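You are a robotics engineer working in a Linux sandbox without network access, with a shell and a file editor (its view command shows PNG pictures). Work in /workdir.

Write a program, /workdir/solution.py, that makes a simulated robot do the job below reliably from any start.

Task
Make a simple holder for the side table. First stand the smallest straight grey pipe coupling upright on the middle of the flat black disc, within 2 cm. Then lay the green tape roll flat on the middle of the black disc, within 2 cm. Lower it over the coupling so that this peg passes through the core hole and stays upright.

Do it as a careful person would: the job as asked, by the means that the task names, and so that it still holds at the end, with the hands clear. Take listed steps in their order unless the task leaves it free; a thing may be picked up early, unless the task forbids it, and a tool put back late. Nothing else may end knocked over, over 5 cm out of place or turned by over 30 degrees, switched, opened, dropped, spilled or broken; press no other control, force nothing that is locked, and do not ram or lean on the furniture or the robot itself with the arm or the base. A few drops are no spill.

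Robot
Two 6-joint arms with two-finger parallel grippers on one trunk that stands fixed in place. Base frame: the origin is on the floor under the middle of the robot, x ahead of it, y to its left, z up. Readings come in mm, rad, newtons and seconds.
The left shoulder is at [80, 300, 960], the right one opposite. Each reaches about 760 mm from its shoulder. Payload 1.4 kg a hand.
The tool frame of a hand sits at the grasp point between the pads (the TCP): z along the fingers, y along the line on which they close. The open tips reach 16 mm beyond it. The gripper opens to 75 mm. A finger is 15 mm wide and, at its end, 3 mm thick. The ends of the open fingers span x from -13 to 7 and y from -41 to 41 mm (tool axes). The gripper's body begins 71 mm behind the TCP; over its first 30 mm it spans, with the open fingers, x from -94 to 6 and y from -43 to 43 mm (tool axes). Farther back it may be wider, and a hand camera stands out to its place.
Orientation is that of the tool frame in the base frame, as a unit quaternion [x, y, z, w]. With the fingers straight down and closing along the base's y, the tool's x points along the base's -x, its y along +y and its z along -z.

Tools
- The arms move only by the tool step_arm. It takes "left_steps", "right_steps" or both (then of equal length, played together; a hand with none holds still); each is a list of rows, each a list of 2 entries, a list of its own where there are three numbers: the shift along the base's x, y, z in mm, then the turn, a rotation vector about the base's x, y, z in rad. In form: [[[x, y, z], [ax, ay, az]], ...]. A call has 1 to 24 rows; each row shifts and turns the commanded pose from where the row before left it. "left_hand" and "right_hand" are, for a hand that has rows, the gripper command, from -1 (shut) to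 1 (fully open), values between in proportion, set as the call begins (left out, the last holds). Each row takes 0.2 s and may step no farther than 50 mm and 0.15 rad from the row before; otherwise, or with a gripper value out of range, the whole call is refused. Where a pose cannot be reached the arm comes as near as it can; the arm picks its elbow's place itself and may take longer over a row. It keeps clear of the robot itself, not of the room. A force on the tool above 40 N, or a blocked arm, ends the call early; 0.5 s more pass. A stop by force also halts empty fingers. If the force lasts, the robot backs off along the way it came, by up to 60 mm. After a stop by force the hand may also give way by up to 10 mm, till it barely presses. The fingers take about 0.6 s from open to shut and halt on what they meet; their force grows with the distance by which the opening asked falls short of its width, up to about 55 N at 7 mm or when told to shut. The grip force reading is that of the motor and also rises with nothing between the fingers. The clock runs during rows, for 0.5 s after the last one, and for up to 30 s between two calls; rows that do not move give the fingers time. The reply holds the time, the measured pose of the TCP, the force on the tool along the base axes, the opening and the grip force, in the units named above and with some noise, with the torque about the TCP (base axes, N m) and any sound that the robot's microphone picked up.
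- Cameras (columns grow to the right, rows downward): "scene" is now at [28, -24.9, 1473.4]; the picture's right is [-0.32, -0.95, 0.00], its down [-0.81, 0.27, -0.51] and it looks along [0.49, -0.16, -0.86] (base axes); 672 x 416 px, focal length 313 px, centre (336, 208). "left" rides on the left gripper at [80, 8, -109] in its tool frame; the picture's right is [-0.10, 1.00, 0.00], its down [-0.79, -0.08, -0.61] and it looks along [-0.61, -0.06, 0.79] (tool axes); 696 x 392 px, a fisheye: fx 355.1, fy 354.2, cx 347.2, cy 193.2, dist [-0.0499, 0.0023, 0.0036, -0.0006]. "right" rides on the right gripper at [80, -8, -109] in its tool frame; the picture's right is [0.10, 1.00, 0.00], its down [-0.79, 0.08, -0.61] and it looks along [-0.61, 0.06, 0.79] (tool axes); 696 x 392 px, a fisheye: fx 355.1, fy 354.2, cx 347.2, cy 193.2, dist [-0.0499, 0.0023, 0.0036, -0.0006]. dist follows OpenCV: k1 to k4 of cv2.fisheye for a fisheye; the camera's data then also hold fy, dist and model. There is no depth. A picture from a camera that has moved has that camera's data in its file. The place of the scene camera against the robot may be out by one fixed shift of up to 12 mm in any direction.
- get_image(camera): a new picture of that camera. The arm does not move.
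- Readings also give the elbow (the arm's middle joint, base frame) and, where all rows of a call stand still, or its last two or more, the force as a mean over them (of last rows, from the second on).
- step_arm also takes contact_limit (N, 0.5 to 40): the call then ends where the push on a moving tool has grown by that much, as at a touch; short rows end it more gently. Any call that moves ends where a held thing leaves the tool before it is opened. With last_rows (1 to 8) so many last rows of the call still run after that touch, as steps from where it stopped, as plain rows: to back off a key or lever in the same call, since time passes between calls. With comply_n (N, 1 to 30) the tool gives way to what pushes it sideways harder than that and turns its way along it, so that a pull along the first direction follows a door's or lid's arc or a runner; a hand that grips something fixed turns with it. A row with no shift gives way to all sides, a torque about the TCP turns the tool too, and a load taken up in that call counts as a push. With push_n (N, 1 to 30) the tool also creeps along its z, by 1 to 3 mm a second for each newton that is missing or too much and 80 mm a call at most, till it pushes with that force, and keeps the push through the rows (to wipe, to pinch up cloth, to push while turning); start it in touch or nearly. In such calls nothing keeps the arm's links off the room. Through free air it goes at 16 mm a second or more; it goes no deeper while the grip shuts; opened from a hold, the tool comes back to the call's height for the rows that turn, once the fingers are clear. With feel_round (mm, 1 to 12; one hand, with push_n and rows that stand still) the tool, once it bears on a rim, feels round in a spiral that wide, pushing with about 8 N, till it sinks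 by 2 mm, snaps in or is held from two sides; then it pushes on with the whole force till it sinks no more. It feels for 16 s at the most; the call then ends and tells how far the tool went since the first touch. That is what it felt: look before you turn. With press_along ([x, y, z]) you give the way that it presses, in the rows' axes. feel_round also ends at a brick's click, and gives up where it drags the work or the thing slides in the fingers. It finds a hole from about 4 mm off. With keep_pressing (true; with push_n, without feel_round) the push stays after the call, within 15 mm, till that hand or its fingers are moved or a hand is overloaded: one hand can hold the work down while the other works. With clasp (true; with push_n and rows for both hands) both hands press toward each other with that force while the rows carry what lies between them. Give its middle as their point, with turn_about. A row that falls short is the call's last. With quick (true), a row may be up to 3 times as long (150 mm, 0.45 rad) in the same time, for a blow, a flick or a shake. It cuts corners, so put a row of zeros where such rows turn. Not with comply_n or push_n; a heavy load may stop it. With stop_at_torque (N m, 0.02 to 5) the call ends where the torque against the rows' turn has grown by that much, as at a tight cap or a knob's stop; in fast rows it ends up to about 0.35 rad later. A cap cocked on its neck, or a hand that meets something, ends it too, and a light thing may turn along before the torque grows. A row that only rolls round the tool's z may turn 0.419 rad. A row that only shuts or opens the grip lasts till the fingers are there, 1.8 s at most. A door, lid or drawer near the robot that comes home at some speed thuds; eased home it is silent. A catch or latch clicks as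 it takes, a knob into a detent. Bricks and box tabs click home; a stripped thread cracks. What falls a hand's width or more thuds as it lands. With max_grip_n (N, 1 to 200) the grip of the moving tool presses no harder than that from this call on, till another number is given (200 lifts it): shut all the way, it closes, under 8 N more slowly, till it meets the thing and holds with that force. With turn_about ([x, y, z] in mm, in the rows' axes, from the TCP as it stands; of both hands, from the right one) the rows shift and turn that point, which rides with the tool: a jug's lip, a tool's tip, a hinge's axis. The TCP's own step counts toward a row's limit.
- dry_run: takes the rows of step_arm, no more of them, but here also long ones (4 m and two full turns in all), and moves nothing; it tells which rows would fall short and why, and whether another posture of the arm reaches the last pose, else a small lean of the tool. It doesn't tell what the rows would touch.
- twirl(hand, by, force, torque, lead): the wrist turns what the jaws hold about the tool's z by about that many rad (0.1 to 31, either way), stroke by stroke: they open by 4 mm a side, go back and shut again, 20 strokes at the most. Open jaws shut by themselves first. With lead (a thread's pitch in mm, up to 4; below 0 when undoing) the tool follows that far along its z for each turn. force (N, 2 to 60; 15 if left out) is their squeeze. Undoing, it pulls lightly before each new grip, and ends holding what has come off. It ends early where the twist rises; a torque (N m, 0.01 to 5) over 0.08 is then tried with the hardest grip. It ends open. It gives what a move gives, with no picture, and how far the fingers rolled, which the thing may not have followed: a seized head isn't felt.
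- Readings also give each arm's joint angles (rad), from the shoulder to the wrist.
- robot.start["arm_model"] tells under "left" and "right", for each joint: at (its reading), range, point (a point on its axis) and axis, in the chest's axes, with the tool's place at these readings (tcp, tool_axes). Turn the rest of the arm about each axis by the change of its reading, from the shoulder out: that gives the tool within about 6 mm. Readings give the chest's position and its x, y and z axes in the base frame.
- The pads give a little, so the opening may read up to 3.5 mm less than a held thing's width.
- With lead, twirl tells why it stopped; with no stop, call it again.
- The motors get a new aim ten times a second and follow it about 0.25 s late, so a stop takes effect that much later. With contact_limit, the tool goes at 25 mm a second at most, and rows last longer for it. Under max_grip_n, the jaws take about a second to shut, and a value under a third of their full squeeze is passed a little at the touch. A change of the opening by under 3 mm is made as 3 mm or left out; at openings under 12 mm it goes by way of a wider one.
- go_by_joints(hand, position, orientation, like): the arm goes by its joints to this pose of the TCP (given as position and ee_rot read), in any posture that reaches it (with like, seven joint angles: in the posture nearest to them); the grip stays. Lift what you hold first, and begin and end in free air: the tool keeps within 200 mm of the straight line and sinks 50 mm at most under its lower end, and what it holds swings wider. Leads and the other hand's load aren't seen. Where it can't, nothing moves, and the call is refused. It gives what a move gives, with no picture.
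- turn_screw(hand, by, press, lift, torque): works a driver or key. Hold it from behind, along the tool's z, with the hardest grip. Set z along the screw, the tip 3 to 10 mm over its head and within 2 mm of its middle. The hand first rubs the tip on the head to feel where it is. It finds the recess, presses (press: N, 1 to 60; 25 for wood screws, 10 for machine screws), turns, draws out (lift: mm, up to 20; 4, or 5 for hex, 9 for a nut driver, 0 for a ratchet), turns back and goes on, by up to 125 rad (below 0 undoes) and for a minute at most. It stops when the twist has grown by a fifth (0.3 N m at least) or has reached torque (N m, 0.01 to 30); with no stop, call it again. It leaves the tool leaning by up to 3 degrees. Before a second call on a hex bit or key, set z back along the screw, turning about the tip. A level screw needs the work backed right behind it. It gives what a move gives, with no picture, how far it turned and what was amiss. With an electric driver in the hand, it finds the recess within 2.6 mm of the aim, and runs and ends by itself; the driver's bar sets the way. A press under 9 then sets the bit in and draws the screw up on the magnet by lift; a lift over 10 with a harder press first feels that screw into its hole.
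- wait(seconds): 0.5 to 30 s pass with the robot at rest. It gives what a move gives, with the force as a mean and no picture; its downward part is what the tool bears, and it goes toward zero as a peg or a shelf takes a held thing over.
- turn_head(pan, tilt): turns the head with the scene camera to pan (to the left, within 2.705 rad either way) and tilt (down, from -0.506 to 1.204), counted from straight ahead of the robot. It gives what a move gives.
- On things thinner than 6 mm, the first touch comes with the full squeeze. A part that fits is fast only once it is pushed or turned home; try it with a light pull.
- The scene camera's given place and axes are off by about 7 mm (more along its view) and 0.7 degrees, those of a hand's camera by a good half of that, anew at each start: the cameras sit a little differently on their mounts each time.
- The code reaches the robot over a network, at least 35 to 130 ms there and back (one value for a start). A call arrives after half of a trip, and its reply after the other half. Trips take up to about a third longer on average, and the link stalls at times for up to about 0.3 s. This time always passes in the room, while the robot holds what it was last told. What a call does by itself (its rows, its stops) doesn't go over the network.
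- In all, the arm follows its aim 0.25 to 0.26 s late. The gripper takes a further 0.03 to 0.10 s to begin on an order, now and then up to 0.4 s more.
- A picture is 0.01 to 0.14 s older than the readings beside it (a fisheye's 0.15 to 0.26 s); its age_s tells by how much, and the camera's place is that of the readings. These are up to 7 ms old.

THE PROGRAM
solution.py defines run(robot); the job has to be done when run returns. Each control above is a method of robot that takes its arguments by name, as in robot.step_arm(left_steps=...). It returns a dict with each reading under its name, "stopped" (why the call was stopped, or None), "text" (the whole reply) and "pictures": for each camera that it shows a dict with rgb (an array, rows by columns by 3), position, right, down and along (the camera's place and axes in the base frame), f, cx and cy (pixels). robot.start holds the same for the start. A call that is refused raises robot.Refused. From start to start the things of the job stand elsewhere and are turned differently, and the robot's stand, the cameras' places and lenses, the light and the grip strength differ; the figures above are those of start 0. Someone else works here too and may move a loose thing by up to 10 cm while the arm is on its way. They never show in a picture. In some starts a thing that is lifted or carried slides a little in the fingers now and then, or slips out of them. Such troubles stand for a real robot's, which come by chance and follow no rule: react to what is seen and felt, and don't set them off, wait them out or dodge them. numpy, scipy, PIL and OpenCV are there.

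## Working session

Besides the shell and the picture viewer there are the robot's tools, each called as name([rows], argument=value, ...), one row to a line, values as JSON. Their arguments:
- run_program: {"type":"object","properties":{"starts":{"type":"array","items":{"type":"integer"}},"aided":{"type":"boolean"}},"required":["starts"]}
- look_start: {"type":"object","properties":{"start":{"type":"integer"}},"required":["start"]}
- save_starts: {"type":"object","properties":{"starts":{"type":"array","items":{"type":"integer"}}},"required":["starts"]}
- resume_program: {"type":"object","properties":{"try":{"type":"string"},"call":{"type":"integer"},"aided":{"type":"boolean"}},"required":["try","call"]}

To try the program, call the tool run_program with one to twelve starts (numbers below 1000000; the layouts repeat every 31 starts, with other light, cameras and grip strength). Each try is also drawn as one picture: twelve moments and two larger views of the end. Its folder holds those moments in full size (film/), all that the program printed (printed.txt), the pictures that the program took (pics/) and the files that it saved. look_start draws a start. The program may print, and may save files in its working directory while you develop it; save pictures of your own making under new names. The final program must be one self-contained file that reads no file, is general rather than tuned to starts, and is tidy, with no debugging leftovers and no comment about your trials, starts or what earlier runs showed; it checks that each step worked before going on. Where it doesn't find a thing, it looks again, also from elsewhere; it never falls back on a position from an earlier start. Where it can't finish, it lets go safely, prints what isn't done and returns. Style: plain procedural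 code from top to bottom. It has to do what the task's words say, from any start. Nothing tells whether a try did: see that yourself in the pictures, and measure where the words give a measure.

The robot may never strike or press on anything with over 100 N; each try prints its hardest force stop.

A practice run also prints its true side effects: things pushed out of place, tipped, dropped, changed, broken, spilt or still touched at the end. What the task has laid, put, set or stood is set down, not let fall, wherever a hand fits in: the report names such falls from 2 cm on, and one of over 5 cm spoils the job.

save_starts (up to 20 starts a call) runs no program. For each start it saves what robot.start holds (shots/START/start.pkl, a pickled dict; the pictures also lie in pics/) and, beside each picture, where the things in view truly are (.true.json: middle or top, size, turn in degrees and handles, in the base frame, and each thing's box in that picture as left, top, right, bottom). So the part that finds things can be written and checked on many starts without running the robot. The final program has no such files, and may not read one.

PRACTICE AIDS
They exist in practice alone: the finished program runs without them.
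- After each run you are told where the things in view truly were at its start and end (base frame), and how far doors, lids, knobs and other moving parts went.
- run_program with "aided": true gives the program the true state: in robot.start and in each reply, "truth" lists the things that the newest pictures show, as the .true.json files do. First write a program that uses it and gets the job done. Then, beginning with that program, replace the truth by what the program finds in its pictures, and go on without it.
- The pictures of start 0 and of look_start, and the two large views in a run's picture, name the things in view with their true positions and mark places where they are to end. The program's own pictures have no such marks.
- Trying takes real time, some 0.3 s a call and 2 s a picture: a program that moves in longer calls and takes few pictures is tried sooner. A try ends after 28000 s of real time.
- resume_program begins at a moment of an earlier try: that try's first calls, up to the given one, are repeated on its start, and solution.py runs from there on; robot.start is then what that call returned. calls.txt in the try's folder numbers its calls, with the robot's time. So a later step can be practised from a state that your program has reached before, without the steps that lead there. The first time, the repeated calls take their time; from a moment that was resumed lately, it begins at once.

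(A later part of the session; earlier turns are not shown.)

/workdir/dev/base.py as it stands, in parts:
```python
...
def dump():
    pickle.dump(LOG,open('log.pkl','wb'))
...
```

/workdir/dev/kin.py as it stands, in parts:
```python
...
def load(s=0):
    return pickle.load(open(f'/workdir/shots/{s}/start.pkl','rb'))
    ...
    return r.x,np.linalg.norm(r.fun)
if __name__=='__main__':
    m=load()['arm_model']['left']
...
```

View /tmp/m.png

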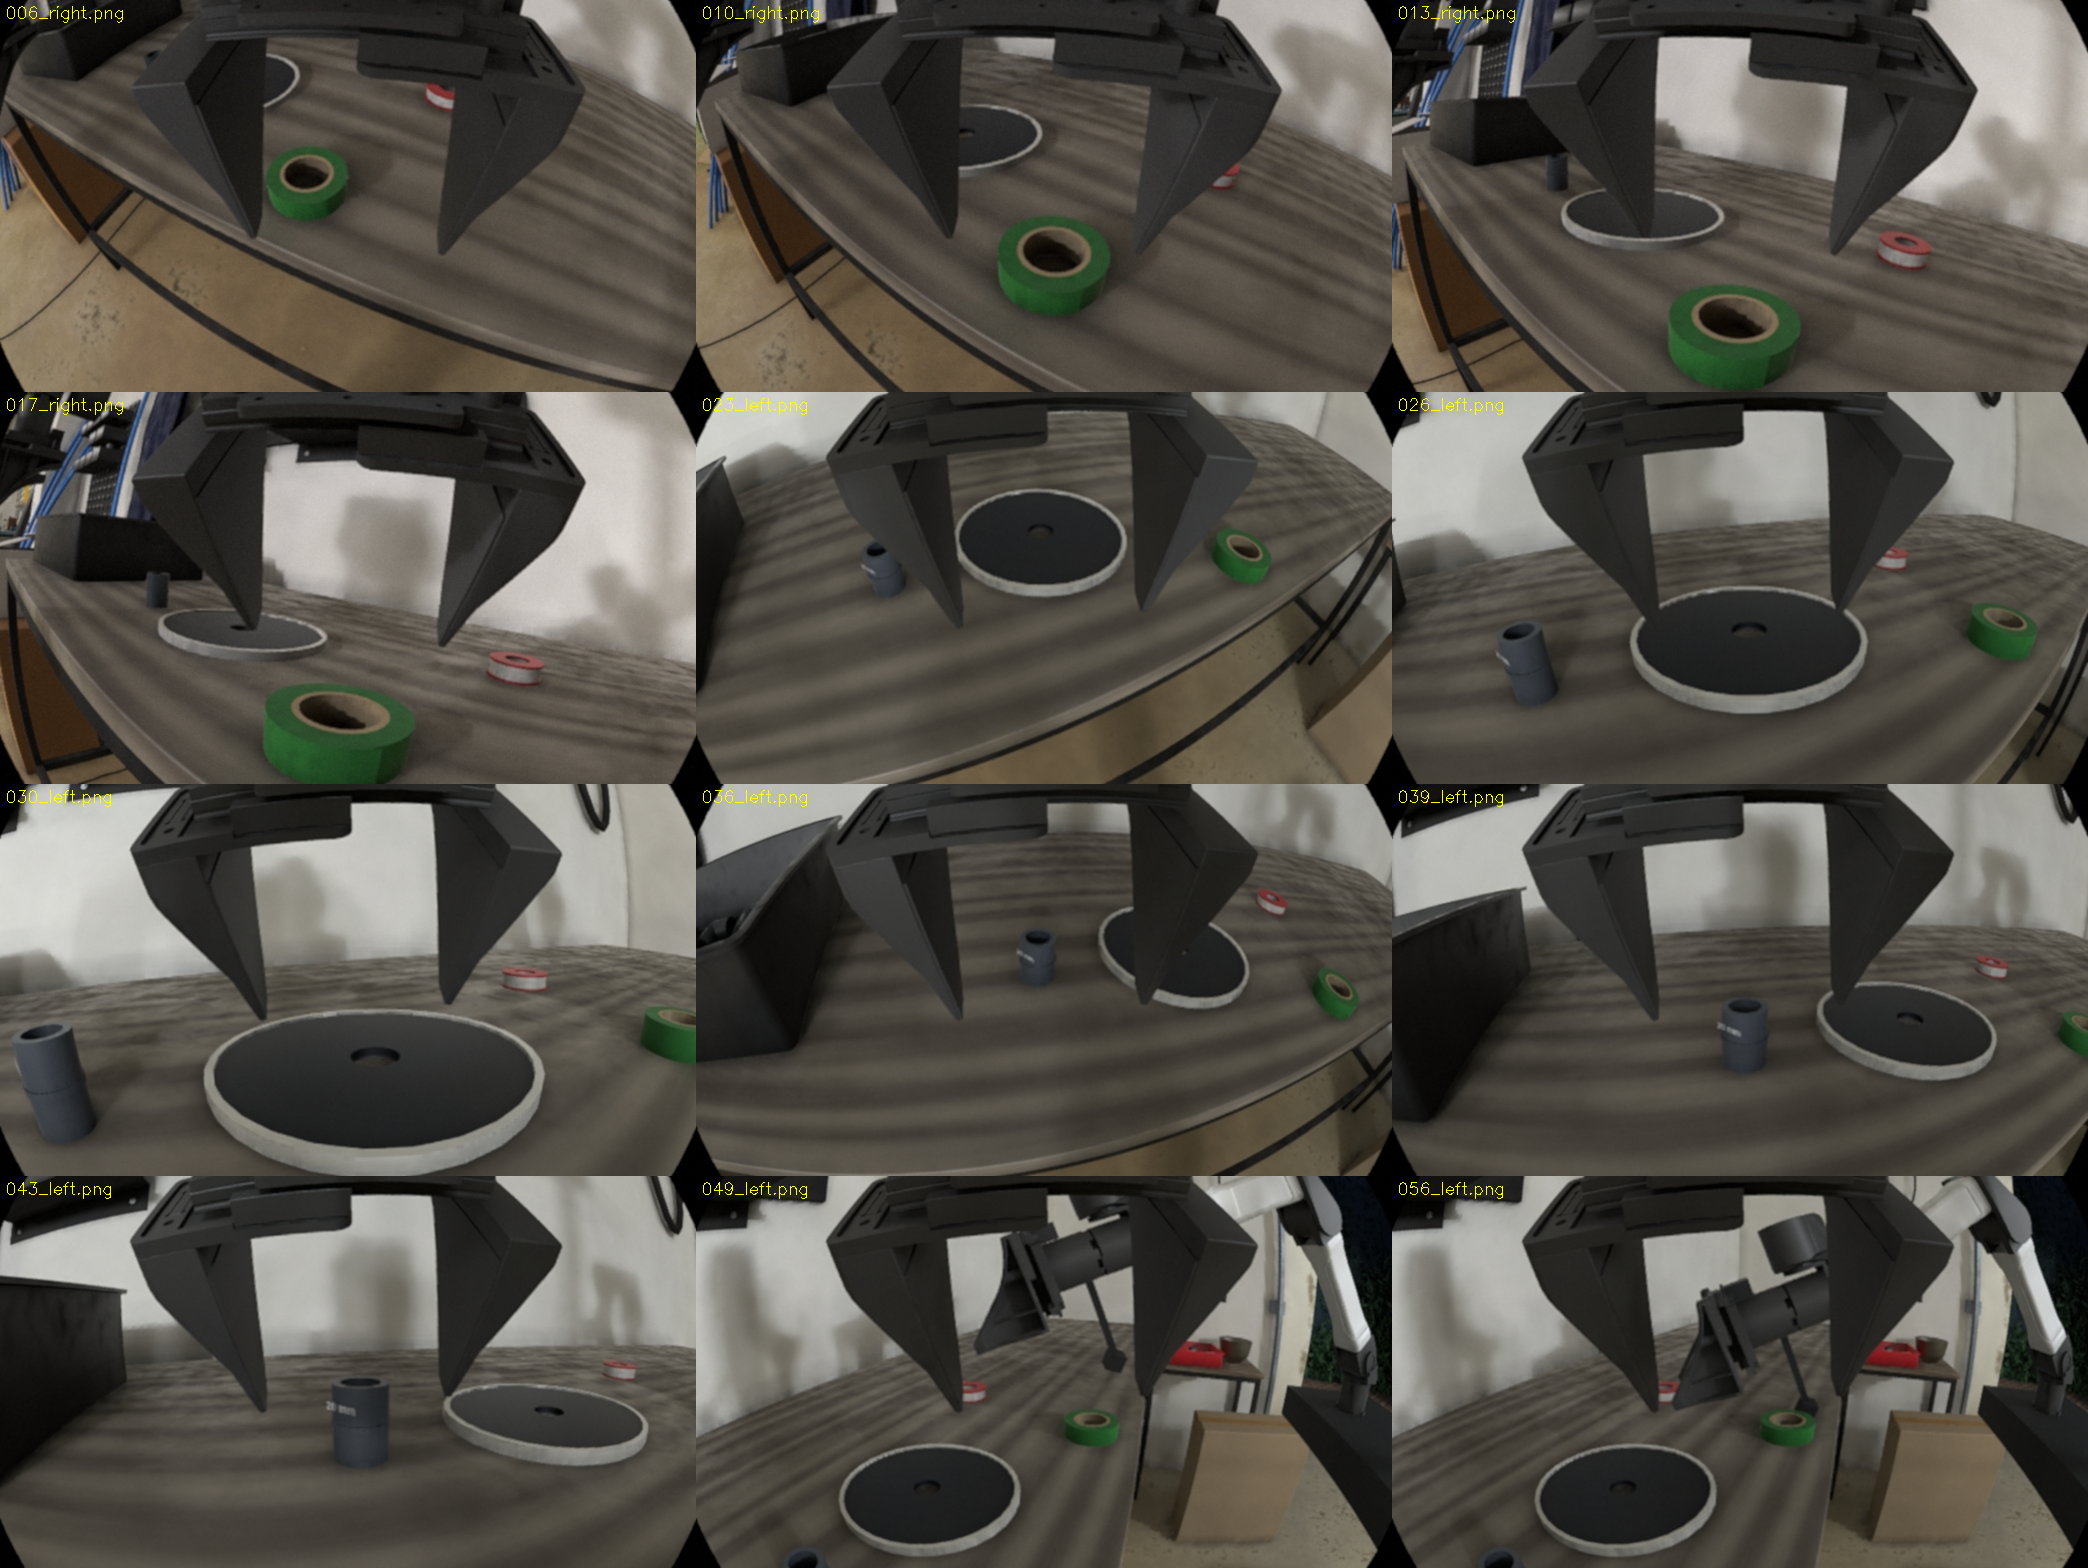

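```bash
cd /workdir/runs/003_start2/pics; python3 -c "
import cv2,numpy as np
def c(f,x,y,w,h,s,g=1.8):
    i=cv2.imread(f)[::-1,::-1][y:y+h,x:x+w]
    return cv2.resize(np.clip(i*g,0,255).astype(np.uint8),None,fx=s,fy=s,interpolation=cv2.INTER_CUBIC)
a=np.hstack([c('010_right.png',285,205,150,120,4),c('043_left.png',290,185,150,120,4),c('039_left.png',280,190,150,120,4)])
b=np.hstack([c('030_left.png',190,215,360,176,3)[:480,:1080],c('056_left.png',270,90,180,120,4)])
d=c('043_left.png',120,0,450,250,4)
cv2.imwrite('/tmp/m.png',np.vstack([a,b,d]))
"
```

```text
(no output)
```

View /tmp/m.png

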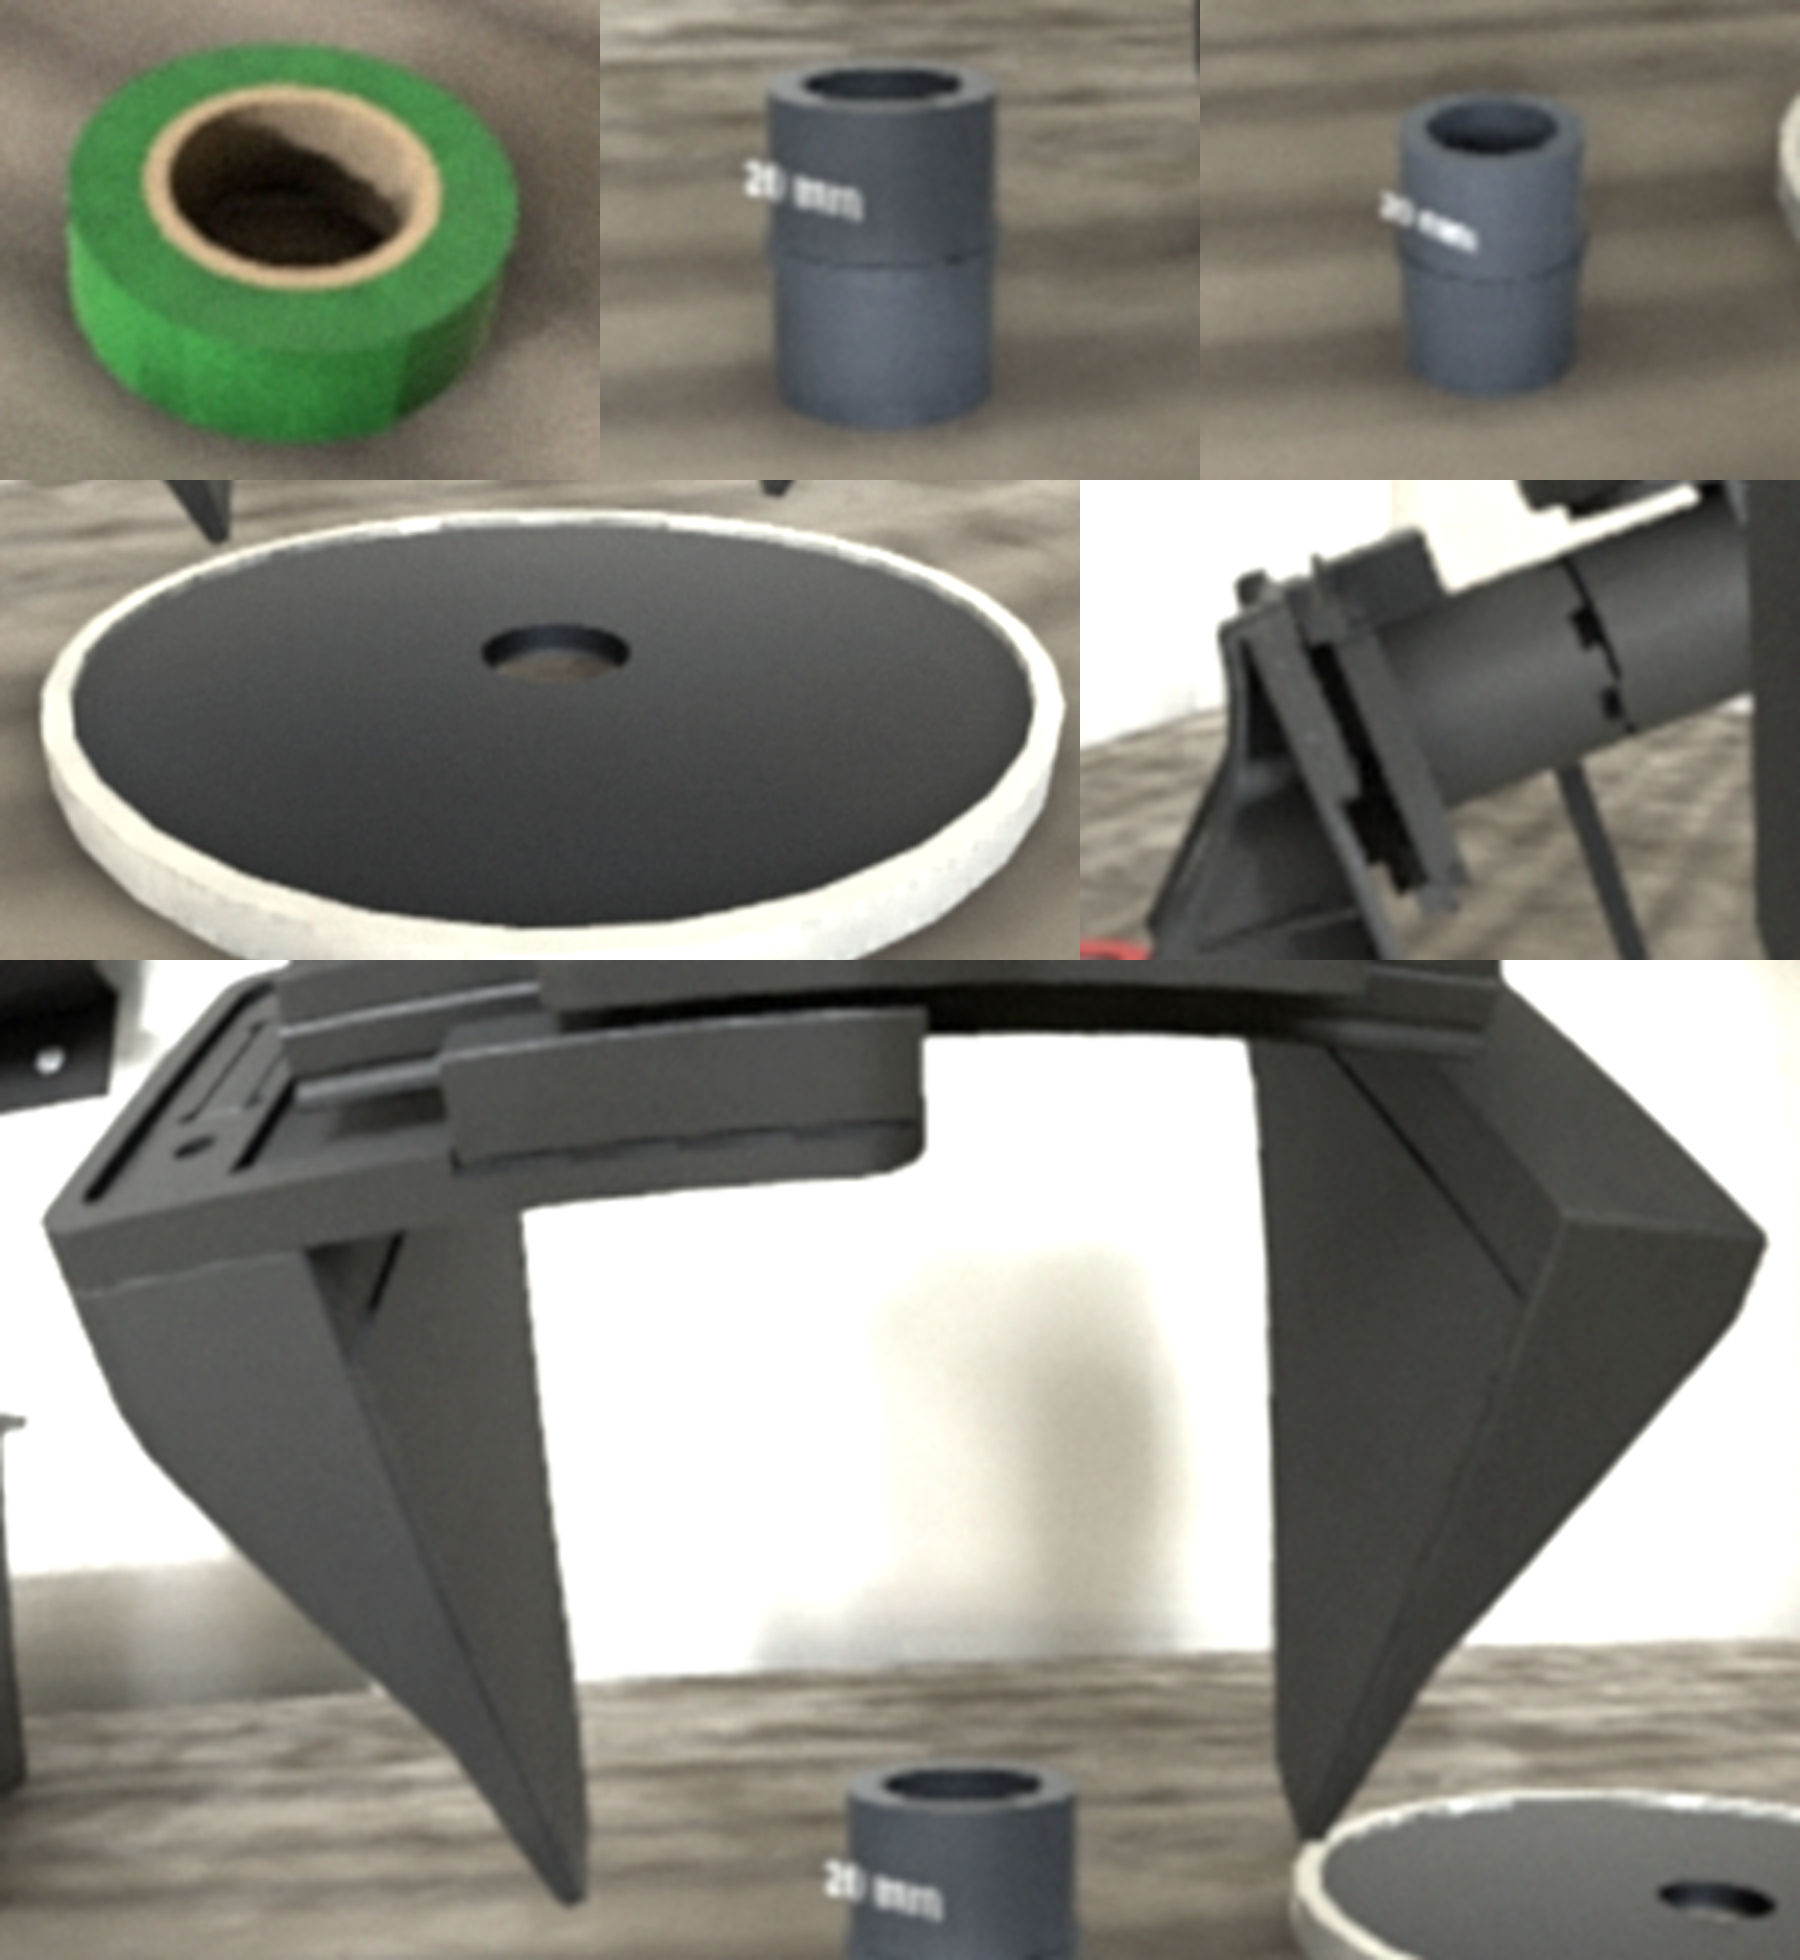

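```bash
cd /workdir/dev; head -12 ../runs/003_start2/calls.txt | cut -c1-250; cat > vis.py <<'E'
import numpy as np, cv2, pickle
from scipy.spatial.transform import Rotation as Ro
from scipy.optimize import least_squares
from scipy.ndimage import map_coordinates, gaussian_filter1d
def axes(p): 
    A=np.array([p['right'],p['down'],p['along']],float).T
    u,_,v=np.linalg.svd(A); return u@v
def proj(p,X):
    X=np.atleast_2d(X)
    if 'dist' in p:
        r=np.hypot(X[:,0],X[:,1])+1e-9; th=np.arctan2(r,X[:,2]); k=p['dist']
        s=th*(1+k[0]*th**2+k[1]*th**4+k[2]*th**6+k[3]*th**8)/r
        return np.c_[p['f']*s*X[:,0]+p['cx'],p['fy']*s*X[:,1]+p['cy']]
    return np.c_[p['f']*X[:,0]/X[:,2]+p['cx']-.5,p['f']*X[:,1]/X[:,2]+p['cy']-.5]
def ray(p,uv):
    uv=np.atleast_2d(uv).astype(float)
    if 'dist' in p:
        x=(uv[:,0]-p['cx'])/p['f'];y=(uv[:,1]-p['cy'])/p['fy'];d=np.hypot(x,y)+1e-9;th=d.copy();k=p['dist']
        for _ in range(8): th=d/(1+k[0]*th**2+k[1]*th**4+k[2]*th**6+k[3]*th**8)
        return np.c_[np.sin(th)*x/d,np.sin(th)*y/d,np.cos(th)]
    v=np.c_[(uv[:,0]-p['cx']+.5)/p['f'],(uv[:,1]-p['cy']+.5)/p['f'],np.ones(len(uv))]
    return v/np.linalg.norm(v,axis=1)[:,None]
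def pics(run):
    L=pickle.load(open(run+'/log.pkl','rb')); out=[];last=None
    for tag,r in L:
        if 'left_position' in r: last=r
        for c,p in r.get('pictures',{}).items(): out.append((tag,c,p,last,r.get('truth')))
    return out
E
cat > /tmp/c.py <<'E'
import sys; sys.path.insert(0,'/workdir/dev')
from vis import *
P=[x for x in pics('/workdir/runs/003_start2') if x[1]!='scene' and x[0]!='start']
ims=[]
a=np.linspace(0,2*np.pi,60)
def circ(c,r,z): return np.c_[c[0]+r*np.cos(a),c[1]+r*np.sin(a),z+0*a]
for tag,c,p,st,tr in P:
    im=np.clip(p['rgb'][:,:,::-1]*1.5,0,255).astype(np.uint8).copy();A=axes(p)
    for X in [circ((635,209),13,860),circ((635,209),13,899),circ((646,67),72,866),circ((646,67),11,866),circ((538,-100),31,860),circ((538,-100),31,879),circ((538,-100),16,879)]:
        uv=proj(p,(X-p['position'])@A); cv2.polylines(im,[(uv*16).astype(np.int32)],False,(0,0,255),1,cv2.LINE_AA,4)
    R=Ro.from_quat(st[c+'_ee_rot']).as_matrix()
    for y in(-37.5,37.5):
        X=np.array([[7,y,-60],[7,y,16],[-13,y,16],[-13,y,0],[0,y,0]])@R.T+st[c+'_position']
        uv=proj(p,(X-p['position'])@A); cv2.polylines(im,[(uv*16).astype(np.int32)],False,(0,255,255),1,cv2.LINE_AA,4)
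    print(c,np.round(R.T@(p['position']-st[c+'_position']),1),np.round(R.T@A,3).T.ravel())
    ims.append(im[::-1,::-1])
ims=ims[:9]
cv2.imwrite('/tmp/m.png',np.vstack([np.hstack(ims[i:i+3]) for i in range(0,9,3)]))
E
python3 /tmp/c.py
```

```text
1 1.6 s step_arm
2 3.2 s step_arm
3 3.3 s get_image
4 5.2 s step_arm
5 6.0 s step_arm
6 6.1 s get_image
7 7.7 s step_arm
8 9.1 s step_arm
9 9.2 s get_image
10 10.8 s step_arm
11 12.1 s step_arm
12 12.2 s get_image
right [  80.6   -8.1 -109.7] [ 0.095  0.996 -0.001 -0.787  0.074 -0.612 -0.609  0.059  0.791]
right [  80.3   -7.7 -109.7] [ 0.096  0.995 -0.    -0.788  0.076 -0.61  -0.608  0.059  0.792]
right [  80.2   -7.6 -109.9] [ 0.096  0.995  0.001 -0.788  0.077 -0.611 -0.609  0.058  0.791]
right [  80.5   -8.1 -109.6] [ 0.096  0.995 -0.001 -0.787  0.076 -0.612 -0.61   0.059  0.791]
left [  79.8    8.8 -109.2] [-0.098  0.995  0.    -0.788 -0.078 -0.611 -0.608 -0.06   0.792]
left [  79.9    8.7 -109.2] [-0.097  0.995  0.001 -0.788 -0.077 -0.611 -0.608 -0.06   0.792]
left [  79.8    8.9 -109.2] [-0.099  0.995  0.001 -0.788 -0.078 -0.611 -0.608 -0.061  0.791]
left [  79.6    8.6 -109.3] [-0.099  0.995  0.    -0.788 -0.078 -0.611 -0.608 -0.061  0.792]
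left [  79.3    8.9 -109.3] [-0.099  0.995  0.001 -0.788 -0.078 -0.611 -0.608 -0.061  0.792]
left [  79.7    8.8 -109.1] [-0.099  0.995  0.001 -0.788 -0.078 -0.611 -0.608 -0.061  0.792]
left [  80.3    8.7 -110.1] [-0.098  0.995  0.001 -0.788 -0.076 -0.611 -0.608 -0.061  0.792]
right [  79.9   -7.8 -109.9] [ 0.095  0.995  0.002 -0.788  0.077 -0.611 -0.609  0.056  0.791]
left [  80.4    8.7 -110.1] [-0.098  0.995  0.002 -0.788 -0.076 -0.612 -0.608 -0.062  0.791]
right [  79.9   -7.4 -110. ] [ 0.097  0.995  0.001 -0.789  0.077 -0.61  -0.607  0.058  0.792]
```

View /tmp/m.png

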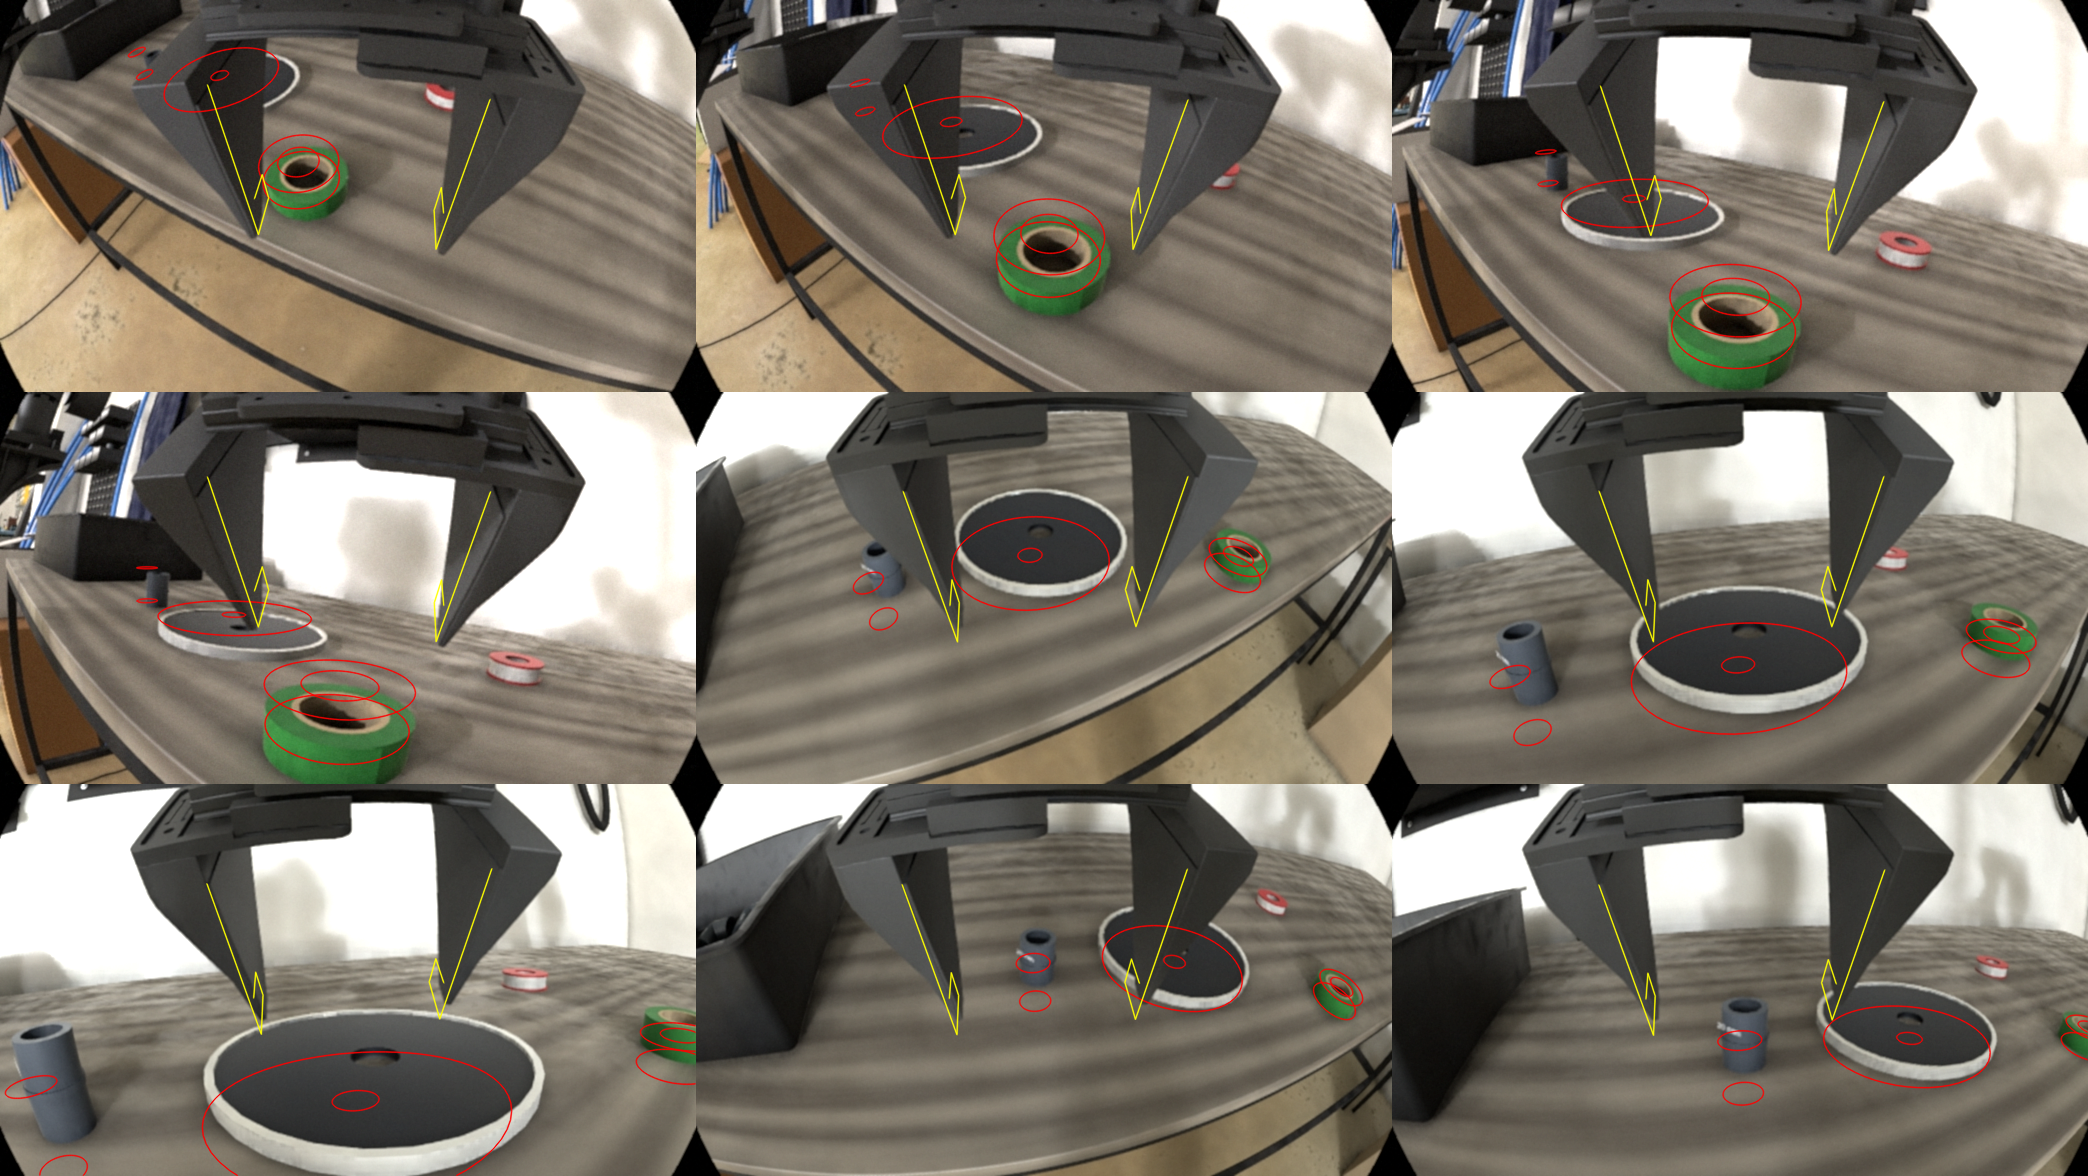

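```bash
cd /workdir/runs/003_start2/pics; python3 -c "
import cv2,numpy as np
o=[]
for f in ['039_left.png','017_right.png','003_scene.png']:
    i=cv2.imread(f).astype(np.float32)
    if 'scene' not in f: i=i[::-1,::-1]
    i=i[:392,:672]
    B,G,R=cv2.split(i)
    o.append(np.hstack([128+5*(B-R),128+4*(G-(R+B)/2),128+300*(B-R)/(B+G+R+20)*3]))
cv2.imwrite('/tmp/m.png',np.clip(np.vstack(o),0,255).astype(np.uint8))
i=cv2.imread('039_left.png')[::-1,::-1].astype(int)
print(i[262:268,368:384].mean(0).round().T)
i=cv2.imread('010_right.png')[::-1,::-1].astype(int)
print(i[258:264,294:310].mean(0).round().T)
i=cv2.imread('030_left.png')[::-1,::-1].astype(int)
print(i[290:294,196:224].mean(0).round().T)
"
```

```text
[[48. 47. 45. 43. 42. 42. 43. 44. 46. 46. 45. 45. 46. 46. 46. 46.]
 [44. 42. 41. 40. 40. 42. 45. 48. 51. 52. 51. 51. 52. 52. 53. 53.]
 [40. 39. 38. 38. 38. 41. 45. 50. 54. 55. 55. 54. 55. 55. 56. 56.]]
[[54. 54. 53. 51. 51. 51. 50. 51. 50. 47. 42. 37. 36. 37. 38. 38.]
 [60. 60. 60. 58. 58. 58. 60. 68. 76. 79. 76. 72. 71. 71. 72. 72.]
 [65. 65. 63. 62. 62. 62. 60. 59. 55. 50. 42. 37. 35. 36. 37. 37.]]
[[ 48.  47.  46.  46.  44.  42.  47.  72. 110. 134. 139. 136. 134. 134.
  134. 135. 132. 110.  68.  38.  38.  40.  42.  42.  42.  41.  42.  42.]
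 [ 54.  53.  52.  51.  50.  48.  53.  80. 117. 142. 148. 145. 144. 143.
  144. 144. 140. 117.  72.  41.  39.  41.  42.  42.  42.  42.  42.  43.]
 [ 58.  57.  56.  55.  54.  51.  56.  82. 119. 144. 150. 147. 145. 144.
  145. 146. 141. 118.  72.  41.  39.  40.  41.  41.  42.  41.  42.  42.]]
```

View /tmp/m.png

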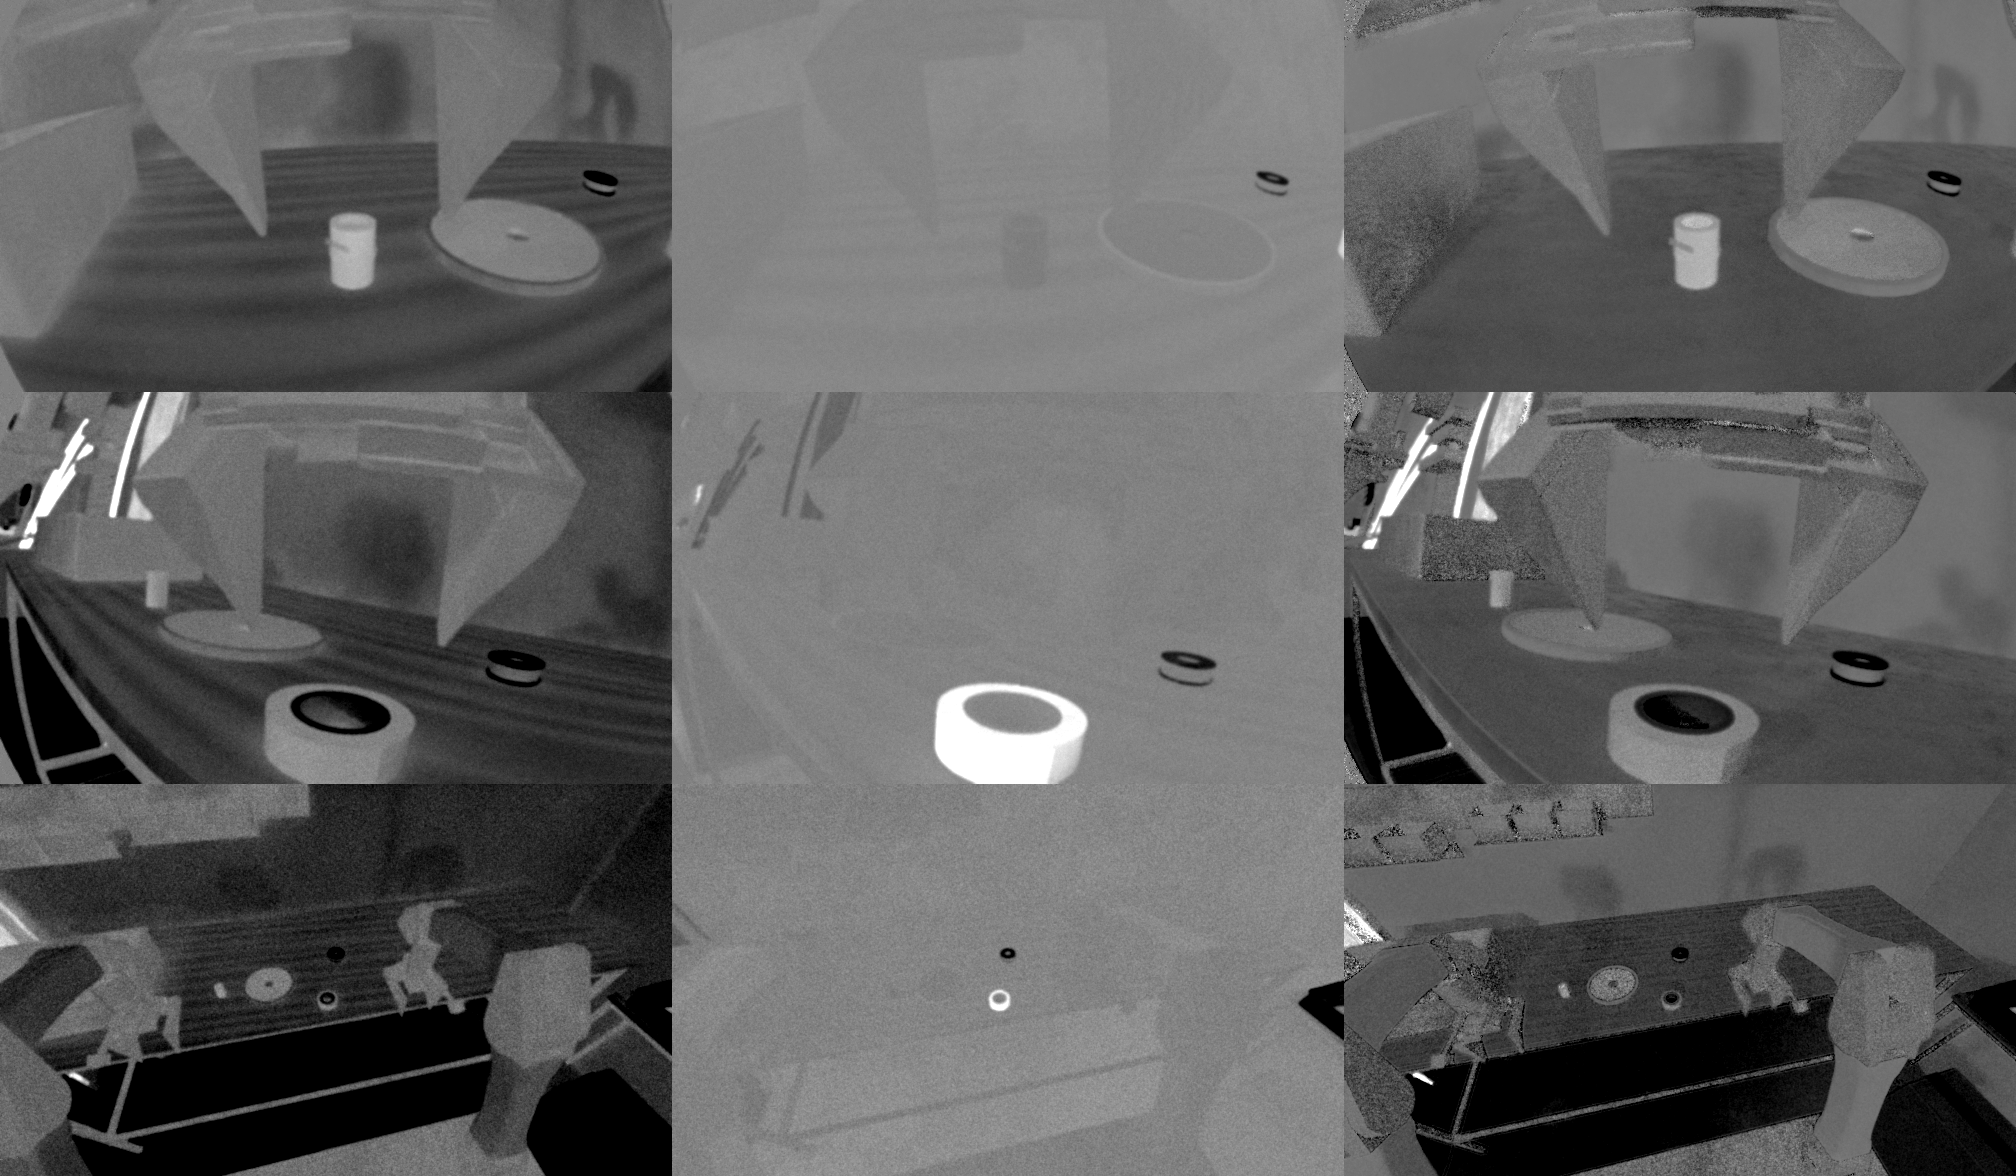

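```bash
cd /workdir/dev; cat > bundle.py <<'E'
import sys
from vis import *
def chans(p):
    im=p['rgb'].astype(np.float32);R,G,B=im[...,0],im[...,1],im[...,2]
    return np.stack([(R+G+B)/3,-(R+G+B)/3,G-(R+B)/2,B-R,R-G,-(G-(R+B)/2)])
L,D,GR,BL,RD,NG=range(6)
def ring(a,b,z,ang,ch,out=1):
    c,s=np.cos(ang),np.sin(ang)
    return np.c_[a*c,b*s,z+0*c],np.c_[-a*s,b*c,0*c],np.c_[out*c,out*s,0*c],np.full(len(ang),ch)
def cyl(r,z0,z1,eye,ch,n=24,m=8):
    a0=np.arctan2(eye[1],eye[0]);h=np.arccos(min(.99,r/np.hypot(*eye[:2])))
    near=a0+np.linspace(-h,h,n)*.9; far=a0+np.pi+np.linspace(-1,1,n)*(np.pi-h)*.9
    out=[]
    for z,sg in((z0,-1),(z1,1)):
        P,T,O,C=ring(r,r,z,far if (eye[2]-z)*sg>0 else near,ch); out.append((P,T,O*0+[0,0,sg],C))
    for a in(a0-h,a0+h):
        z=np.linspace(z0,z1,m+2)[1:-1];o=np.tile([np.cos(a),np.sin(a),0],(m,1))
        out.append((o*r+np.outer(z,[0,0,1]),np.tile([0,0,1.],(m,1)),o,np.full(m,ch)))
    return out
def cat(l): return [np.concatenate(x) for x in zip(*l)]
DIM=dict(da=72,db=72,dia=68,dib=68,dz=4.5,dh=6,hr=11,tr=31,th=19,tc=20,ti=16,pr=13,ph=39,pi=10,ex=0,ey=0)
def disc(d,eye):
    a0=np.arctan2(eye[1],eye[0]);h=np.arccos(min(.99,72/np.hypot(*eye[:2])))
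    near=a0+np.linspace(-h,h,30)*.85; far=a0+np.pi+np.linspace(-1,1,40)*(np.pi-h)*.92
    return cat([ring(d['da'],d['db'],d['dh'],far,L),ring(d['da'],d['db'],0,near,L),ring(d['dia'],d['dib'],d['dh'],near,D),ring(d['dia'],d['dib'],d['dz'],far,D),ring(d['hr'],d['hr'],d['dz'],a0+np.pi+np.linspace(-1.2,1.2,10),D)])
def tape(d,eye):
    al=np.linspace(0,2*np.pi,32,endpoint=False)
    l=cyl(d['tr'],0,d['th'],eye,GR)
    if eye[2]>35: l+=[ring(d['tc'],d['tc'],d['th'],al,NG),ring(d['ti'],d['ti'],d['th'],al,D)]
    return cat(l)
def peg(d,eye):
    l=cyl(d['pr'],0,d['ph'],eye,BL,12,12)
    if eye[2]>60: l+=[ring(d['pi'],d['pi'],d['ph'],np.linspace(0,2*np.pi,16,endpoint=False),D)]
    return cat(l)
def world(d,objs,eye):
    l=[]
    for k,(f,c,yaw) in enumerate(objs):
        R=Ro.from_euler('z',yaw).as_matrix()
        P,T,O,C=f(d,R.T@(eye-c)); l.append((P@R.T+c,T@R.T,O@R.T,C,np.full(len(C),k)))
    return cat(l)
def image(p,A,t,P,T,O):
    uv=proj(p,(P-t)@A); tg=proj(p,(P+.01*T/np.linalg.norm(T,axis=1)[:,None]-t)@A)-uv; o=proj(p,(P+.01*O-t)@A)-uv
    tg/=np.linalg.norm(tg,axis=1)[:,None]+1e-12; n=np.c_[tg[:,1],-tg[:,0]]; n*=np.sign((n*o).sum(1))[:,None]
    return uv,n
def prof(ch,C,uv,n,s):
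    t=np.c_[-n[:,1],n[:,0]]
    q=uv[:,None,None]+s[None,:,None,None]*n[:,None,None]+np.array([-1,0,1.])[None,None,:,None]*t[:,None,None]
    return map_coordinates(ch,[np.broadcast_to(C[:,None,None],q.shape[:3]),q[...,1],q[...,0]],order=1,mode='nearest').mean(2)
def edges(ch,C,uv,n,reach):
    s=np.arange(-reach-3,reach+3.01,.25)
    g=-gaussian_filter1d(prof(ch,C,uv,n,s),2.5,axis=1,order=1)*4
    g=g[:,11:-11];s=s[11:-11];k=g.argmax(1);i=np.arange(len(k));ok=(k>0)&(k<len(s)-1);k=np.clip(k,1,len(s)-2)
    a,b,c=g[i,k-1],g[i,k],g[i,k+1]
    off=s[k]+.25*np.clip(.5*(a-c)/(a-2*b+c-1e-9),-1,1)
    ok&=(uv[:,0]>4)&(uv[:,0]<691)&(uv[:,1]>4)&(uv[:,1]<387)&(b>np.where(C<2,4,1.3))
    return off,ok,b
def coarse(p,ch,A,t,d,objs):
    P,T,O,C,K=world(d,objs,t);uv,n=image(p,A,t,P,T,O)
    sm=np.stack([cv2.GaussianBlur(c,(0,0),2.5) for c in ch]);gy,gx=np.gradient(sm,axis=(1,2))
    sh=np.stack(np.meshgrid(np.arange(-60,61,2),np.arange(-60,61,2)),-1).reshape(-1,2)
    q=np.round(uv[None]+sh[:,None]).astype(int);x=np.clip(q[...,0],0,695);y=np.clip(q[...,1],0,391)
    g=-(gx[C,y,x]*n[:,0]+gy[C,y,x]*n[:,1])/np.where(C<2,4,1.5)
    b=sh[np.tanh(g).sum(1).argmax()]
    m=np.median(uv,0);r0,r1=ray(p,[m,m+b]);return A@Ro.from_rotvec(np.cross(r1,r0)).as_matrix()
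def solve(views,objs,d,free,reaches):
    for reach in reaches:
        obs=[]
        for v in views:
            P,T,O,C,K=world(d,objs,v['t']);uv,n=image(v['p'],v['A'],v['t'],P,T,O);off,ok,b=edges(v['ch'],C,uv,n,reach)
            obs.append((uv+off[:,None]*n,n,ok,v['t'].copy()));v.update(K=K,C=C,ok=ok,uv=uv,e=uv+off[:,None]*n)
        def un(x):
            dd=dict(d);dd.update({k:d[k]+x[i] for i,k in enumerate(free)});return dd,x[len(free):].reshape(-1,6)
        def f(x):
            dd,y=un(x);r=[]
            for v,(e,n,ok,eye),w in zip(views,obs,y):
                P=world(dd,objs,eye)[0];A=Ro.from_rotvec(w[:3]/100).as_matrix()@v['A']
                v['r']=((proj(v['p'],(P-v['t']-w[3:])@A)-e)*n).sum(1)*ok
                r+=[v['r'],w*.03]
            return np.concatenate(r+[x[:len(free)]*.01])
        x=least_squares(f,np.zeros(len(free)+6*len(views)),loss='cauchy',f_scale=max(.3,reach/6),max_nfev=12).x;f(x)
        d,y=un(x)
        for v,w in zip(views,y): v['A']=Ro.from_rotvec(w[:3]/100).as_matrix()@v['A'];v['t']=v['t']+w[3:]
    return d
def draw(views,fn,cols=3):
    ims=[]
    for v in views:
        im=np.clip(v['p']['rgb'][:,:,::-1]*1.5,0,255).astype(np.uint8).copy()
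        for u,ok,r in zip(v['uv'],v['ok'],v['r']):
            if abs(u).max()<1000: cv2.circle(im,tuple(np.round(u).astype(int)),1,(255,0,0) if not ok else (0,255,255) if abs(r)<.7 else (0,0,255),-1)
        ims.append(im[::-1,::-1])
    while len(ims)%cols: ims.append(ims[0]*0)
    cv2.imwrite(fn,np.vstack([np.hstack(ims[i:i+cols]) for i in range(0,len(ims),cols)]))
if __name__=='__main__':
    P=[x for x in pics('/workdir/runs/003_start2') if x[1]!='scene' and x[0]!='start']
    objs=[(disc,np.array([646,67,860.]),np.radians(-100)),(tape,np.array([538,-100,860.]),0),(peg,np.array([635,209,860.]),0)]
    views=[]
    for i,(tag,c,p,st,tr) in enumerate(P):
        if i in(11,13):continue
        v=dict(p=p,c=c,st=st,ch=chans(p),t=np.array(p['position'],float));v['A']=coarse(p,v['ch'],axes(p),v['t'],DIM,objs)
        solve([v],objs,DIM,[],[16,12,8,8,5,3]);views.append(v)
    d=solve(views,objs,DIM,[k for k in DIM if k not in('ex','ey')],[3,2,1.5])
    print({k:round(x,2) for k,x in d.items()})
    for v in views:
        print(v['c'],np.round(v['t']-v['p']['position'],1),np.round(np.degrees(Ro.from_matrix(v['A']@axes(v['p']).T).as_rotvec()),2),'cam',np.round(np.degrees(Ro.from_matrix(axes(v['p']).T@v['A']).as_rotvec()),2),v['ok'].sum(),np.round(np.median(abs(v['r'][v['ok']])),2),v['st'][v['c']+'_joint angles'])
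    draw(views,'/tmp/m.png'); pickle.dump((d,[{k:x for k,x in v.items() if k!='ch'} for v in views]),open('/tmp/b.pkl','wb'))
E
time python3 bundle.py
```

```text
{'da': np.float64(78.81), 'db': np.float64(78.79), 'dia': np.float64(74.76), 'dib': np.float64(74.39), 'dz': np.float64(6.05), 'dh': np.float64(8.23), 'hr': np.float64(11.41), 'tr': np.float64(30.64), 'th': np.float64(18.98), 'tc': np.float64(20.44), 'ti': np.float64(16.78), 'pr': np.float64(13.6), 'ph': np.float64(39.3), 'pi': np.float64(9.44), 'ex': 0, 'ey': 0}
right [ 2.5 -1.3 -7.6] [ 0.61 -3.11  3.48] cam [-3.1   1.72 -3.09] 202 0.19 [0.304, 0.78, 0.0, 0.812, 1.532, 1.567, 0.019]
right [ 3.7 -0.3 -3.7] [-0.12 -3.3   3.5 ] cam [-2.92  1.73 -3.41] 195 0.18 [0.396, 0.796, 0.0, 0.906, 1.178, 1.566, 0.0]
right [ 3.7 -0.5  1. ] [-1.34 -3.55  2.99] cam [-2.72  1.85 -3.54] 276 0.21 [0.398, 0.539, 0.0, 1.415, 0.579, 1.576, 0.0]
right [ 2.4 -0.2  4. ] [-1.94 -3.75  2.61] cam [-2.66  1.97 -3.7 ] 282 0.25 [0.396, 0.468, 0.0, 1.663, 0.223, 1.571, -0.002]
left [ 2.2 12.3 -2.1] [-1.4   4.28  1.69] cam [ 3.2  -0.88 -3.49] 321 0.14 [0.379, 0.862, 0.0, 0.653, 1.428, 1.574, 0.0]
left [ 2.6 13.1 -7.8] [-1.17  4.57  0.34] cam [ 3.58 -0.8  -2.98] 325 0.17 [0.379, 0.735, 0.0, 1.054, 0.74, 1.571, -0.002]
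left [-4.7 -1.3 -9.4] [-1.15  4.51  6.21] cam [ 3.99  5.54 -3.7 ] 128 0.17 [0.379, 0.864, 0.0, 0.991, 0.492, 1.569, -0.002]
left [ 0.3  7.6 -2.5] [-2.39  4.06  1.35] cam [ 3.38 -1.05 -3.4 ] 290 0.18 [0.157, 0.749, 0.0, 0.826, 1.316, 1.573, 0.002]
left [ 0.1  7.8 -6.8] [-2.21  4.19  0.31] cam [ 3.55 -0.83 -3.03] 253 0.14 [0.155, 0.59, 0.0, 1.253, 0.684, 1.569, -0.003]
left [ 0.4  8.4 -8.7] [-2.    4.27  0.08] cam [ 3.7  -0.55 -2.87] 211 0.22 [0.157, 0.592, 0.0, 1.435, 0.333, 1.569, 0.002]
left [  1.9  10.6 -11.7] [-2.1   4.63  1.21] cam [-0.68 -0.21 -5.18] 288 0.14 [0.248, 0.637, 0.0, 0.934, 1.169, 1.072, -0.869]
left [  1.7   9.8 -12. ] [-2.08  4.65  1.16] cam [-0.65 -0.27 -5.17] 287 0.16 [0.246, 0.637, 0.0, 0.932, 1.171, 1.072, -0.869]
real	0m45.524s
user	0m47.840s
sys	0m0.664s
```

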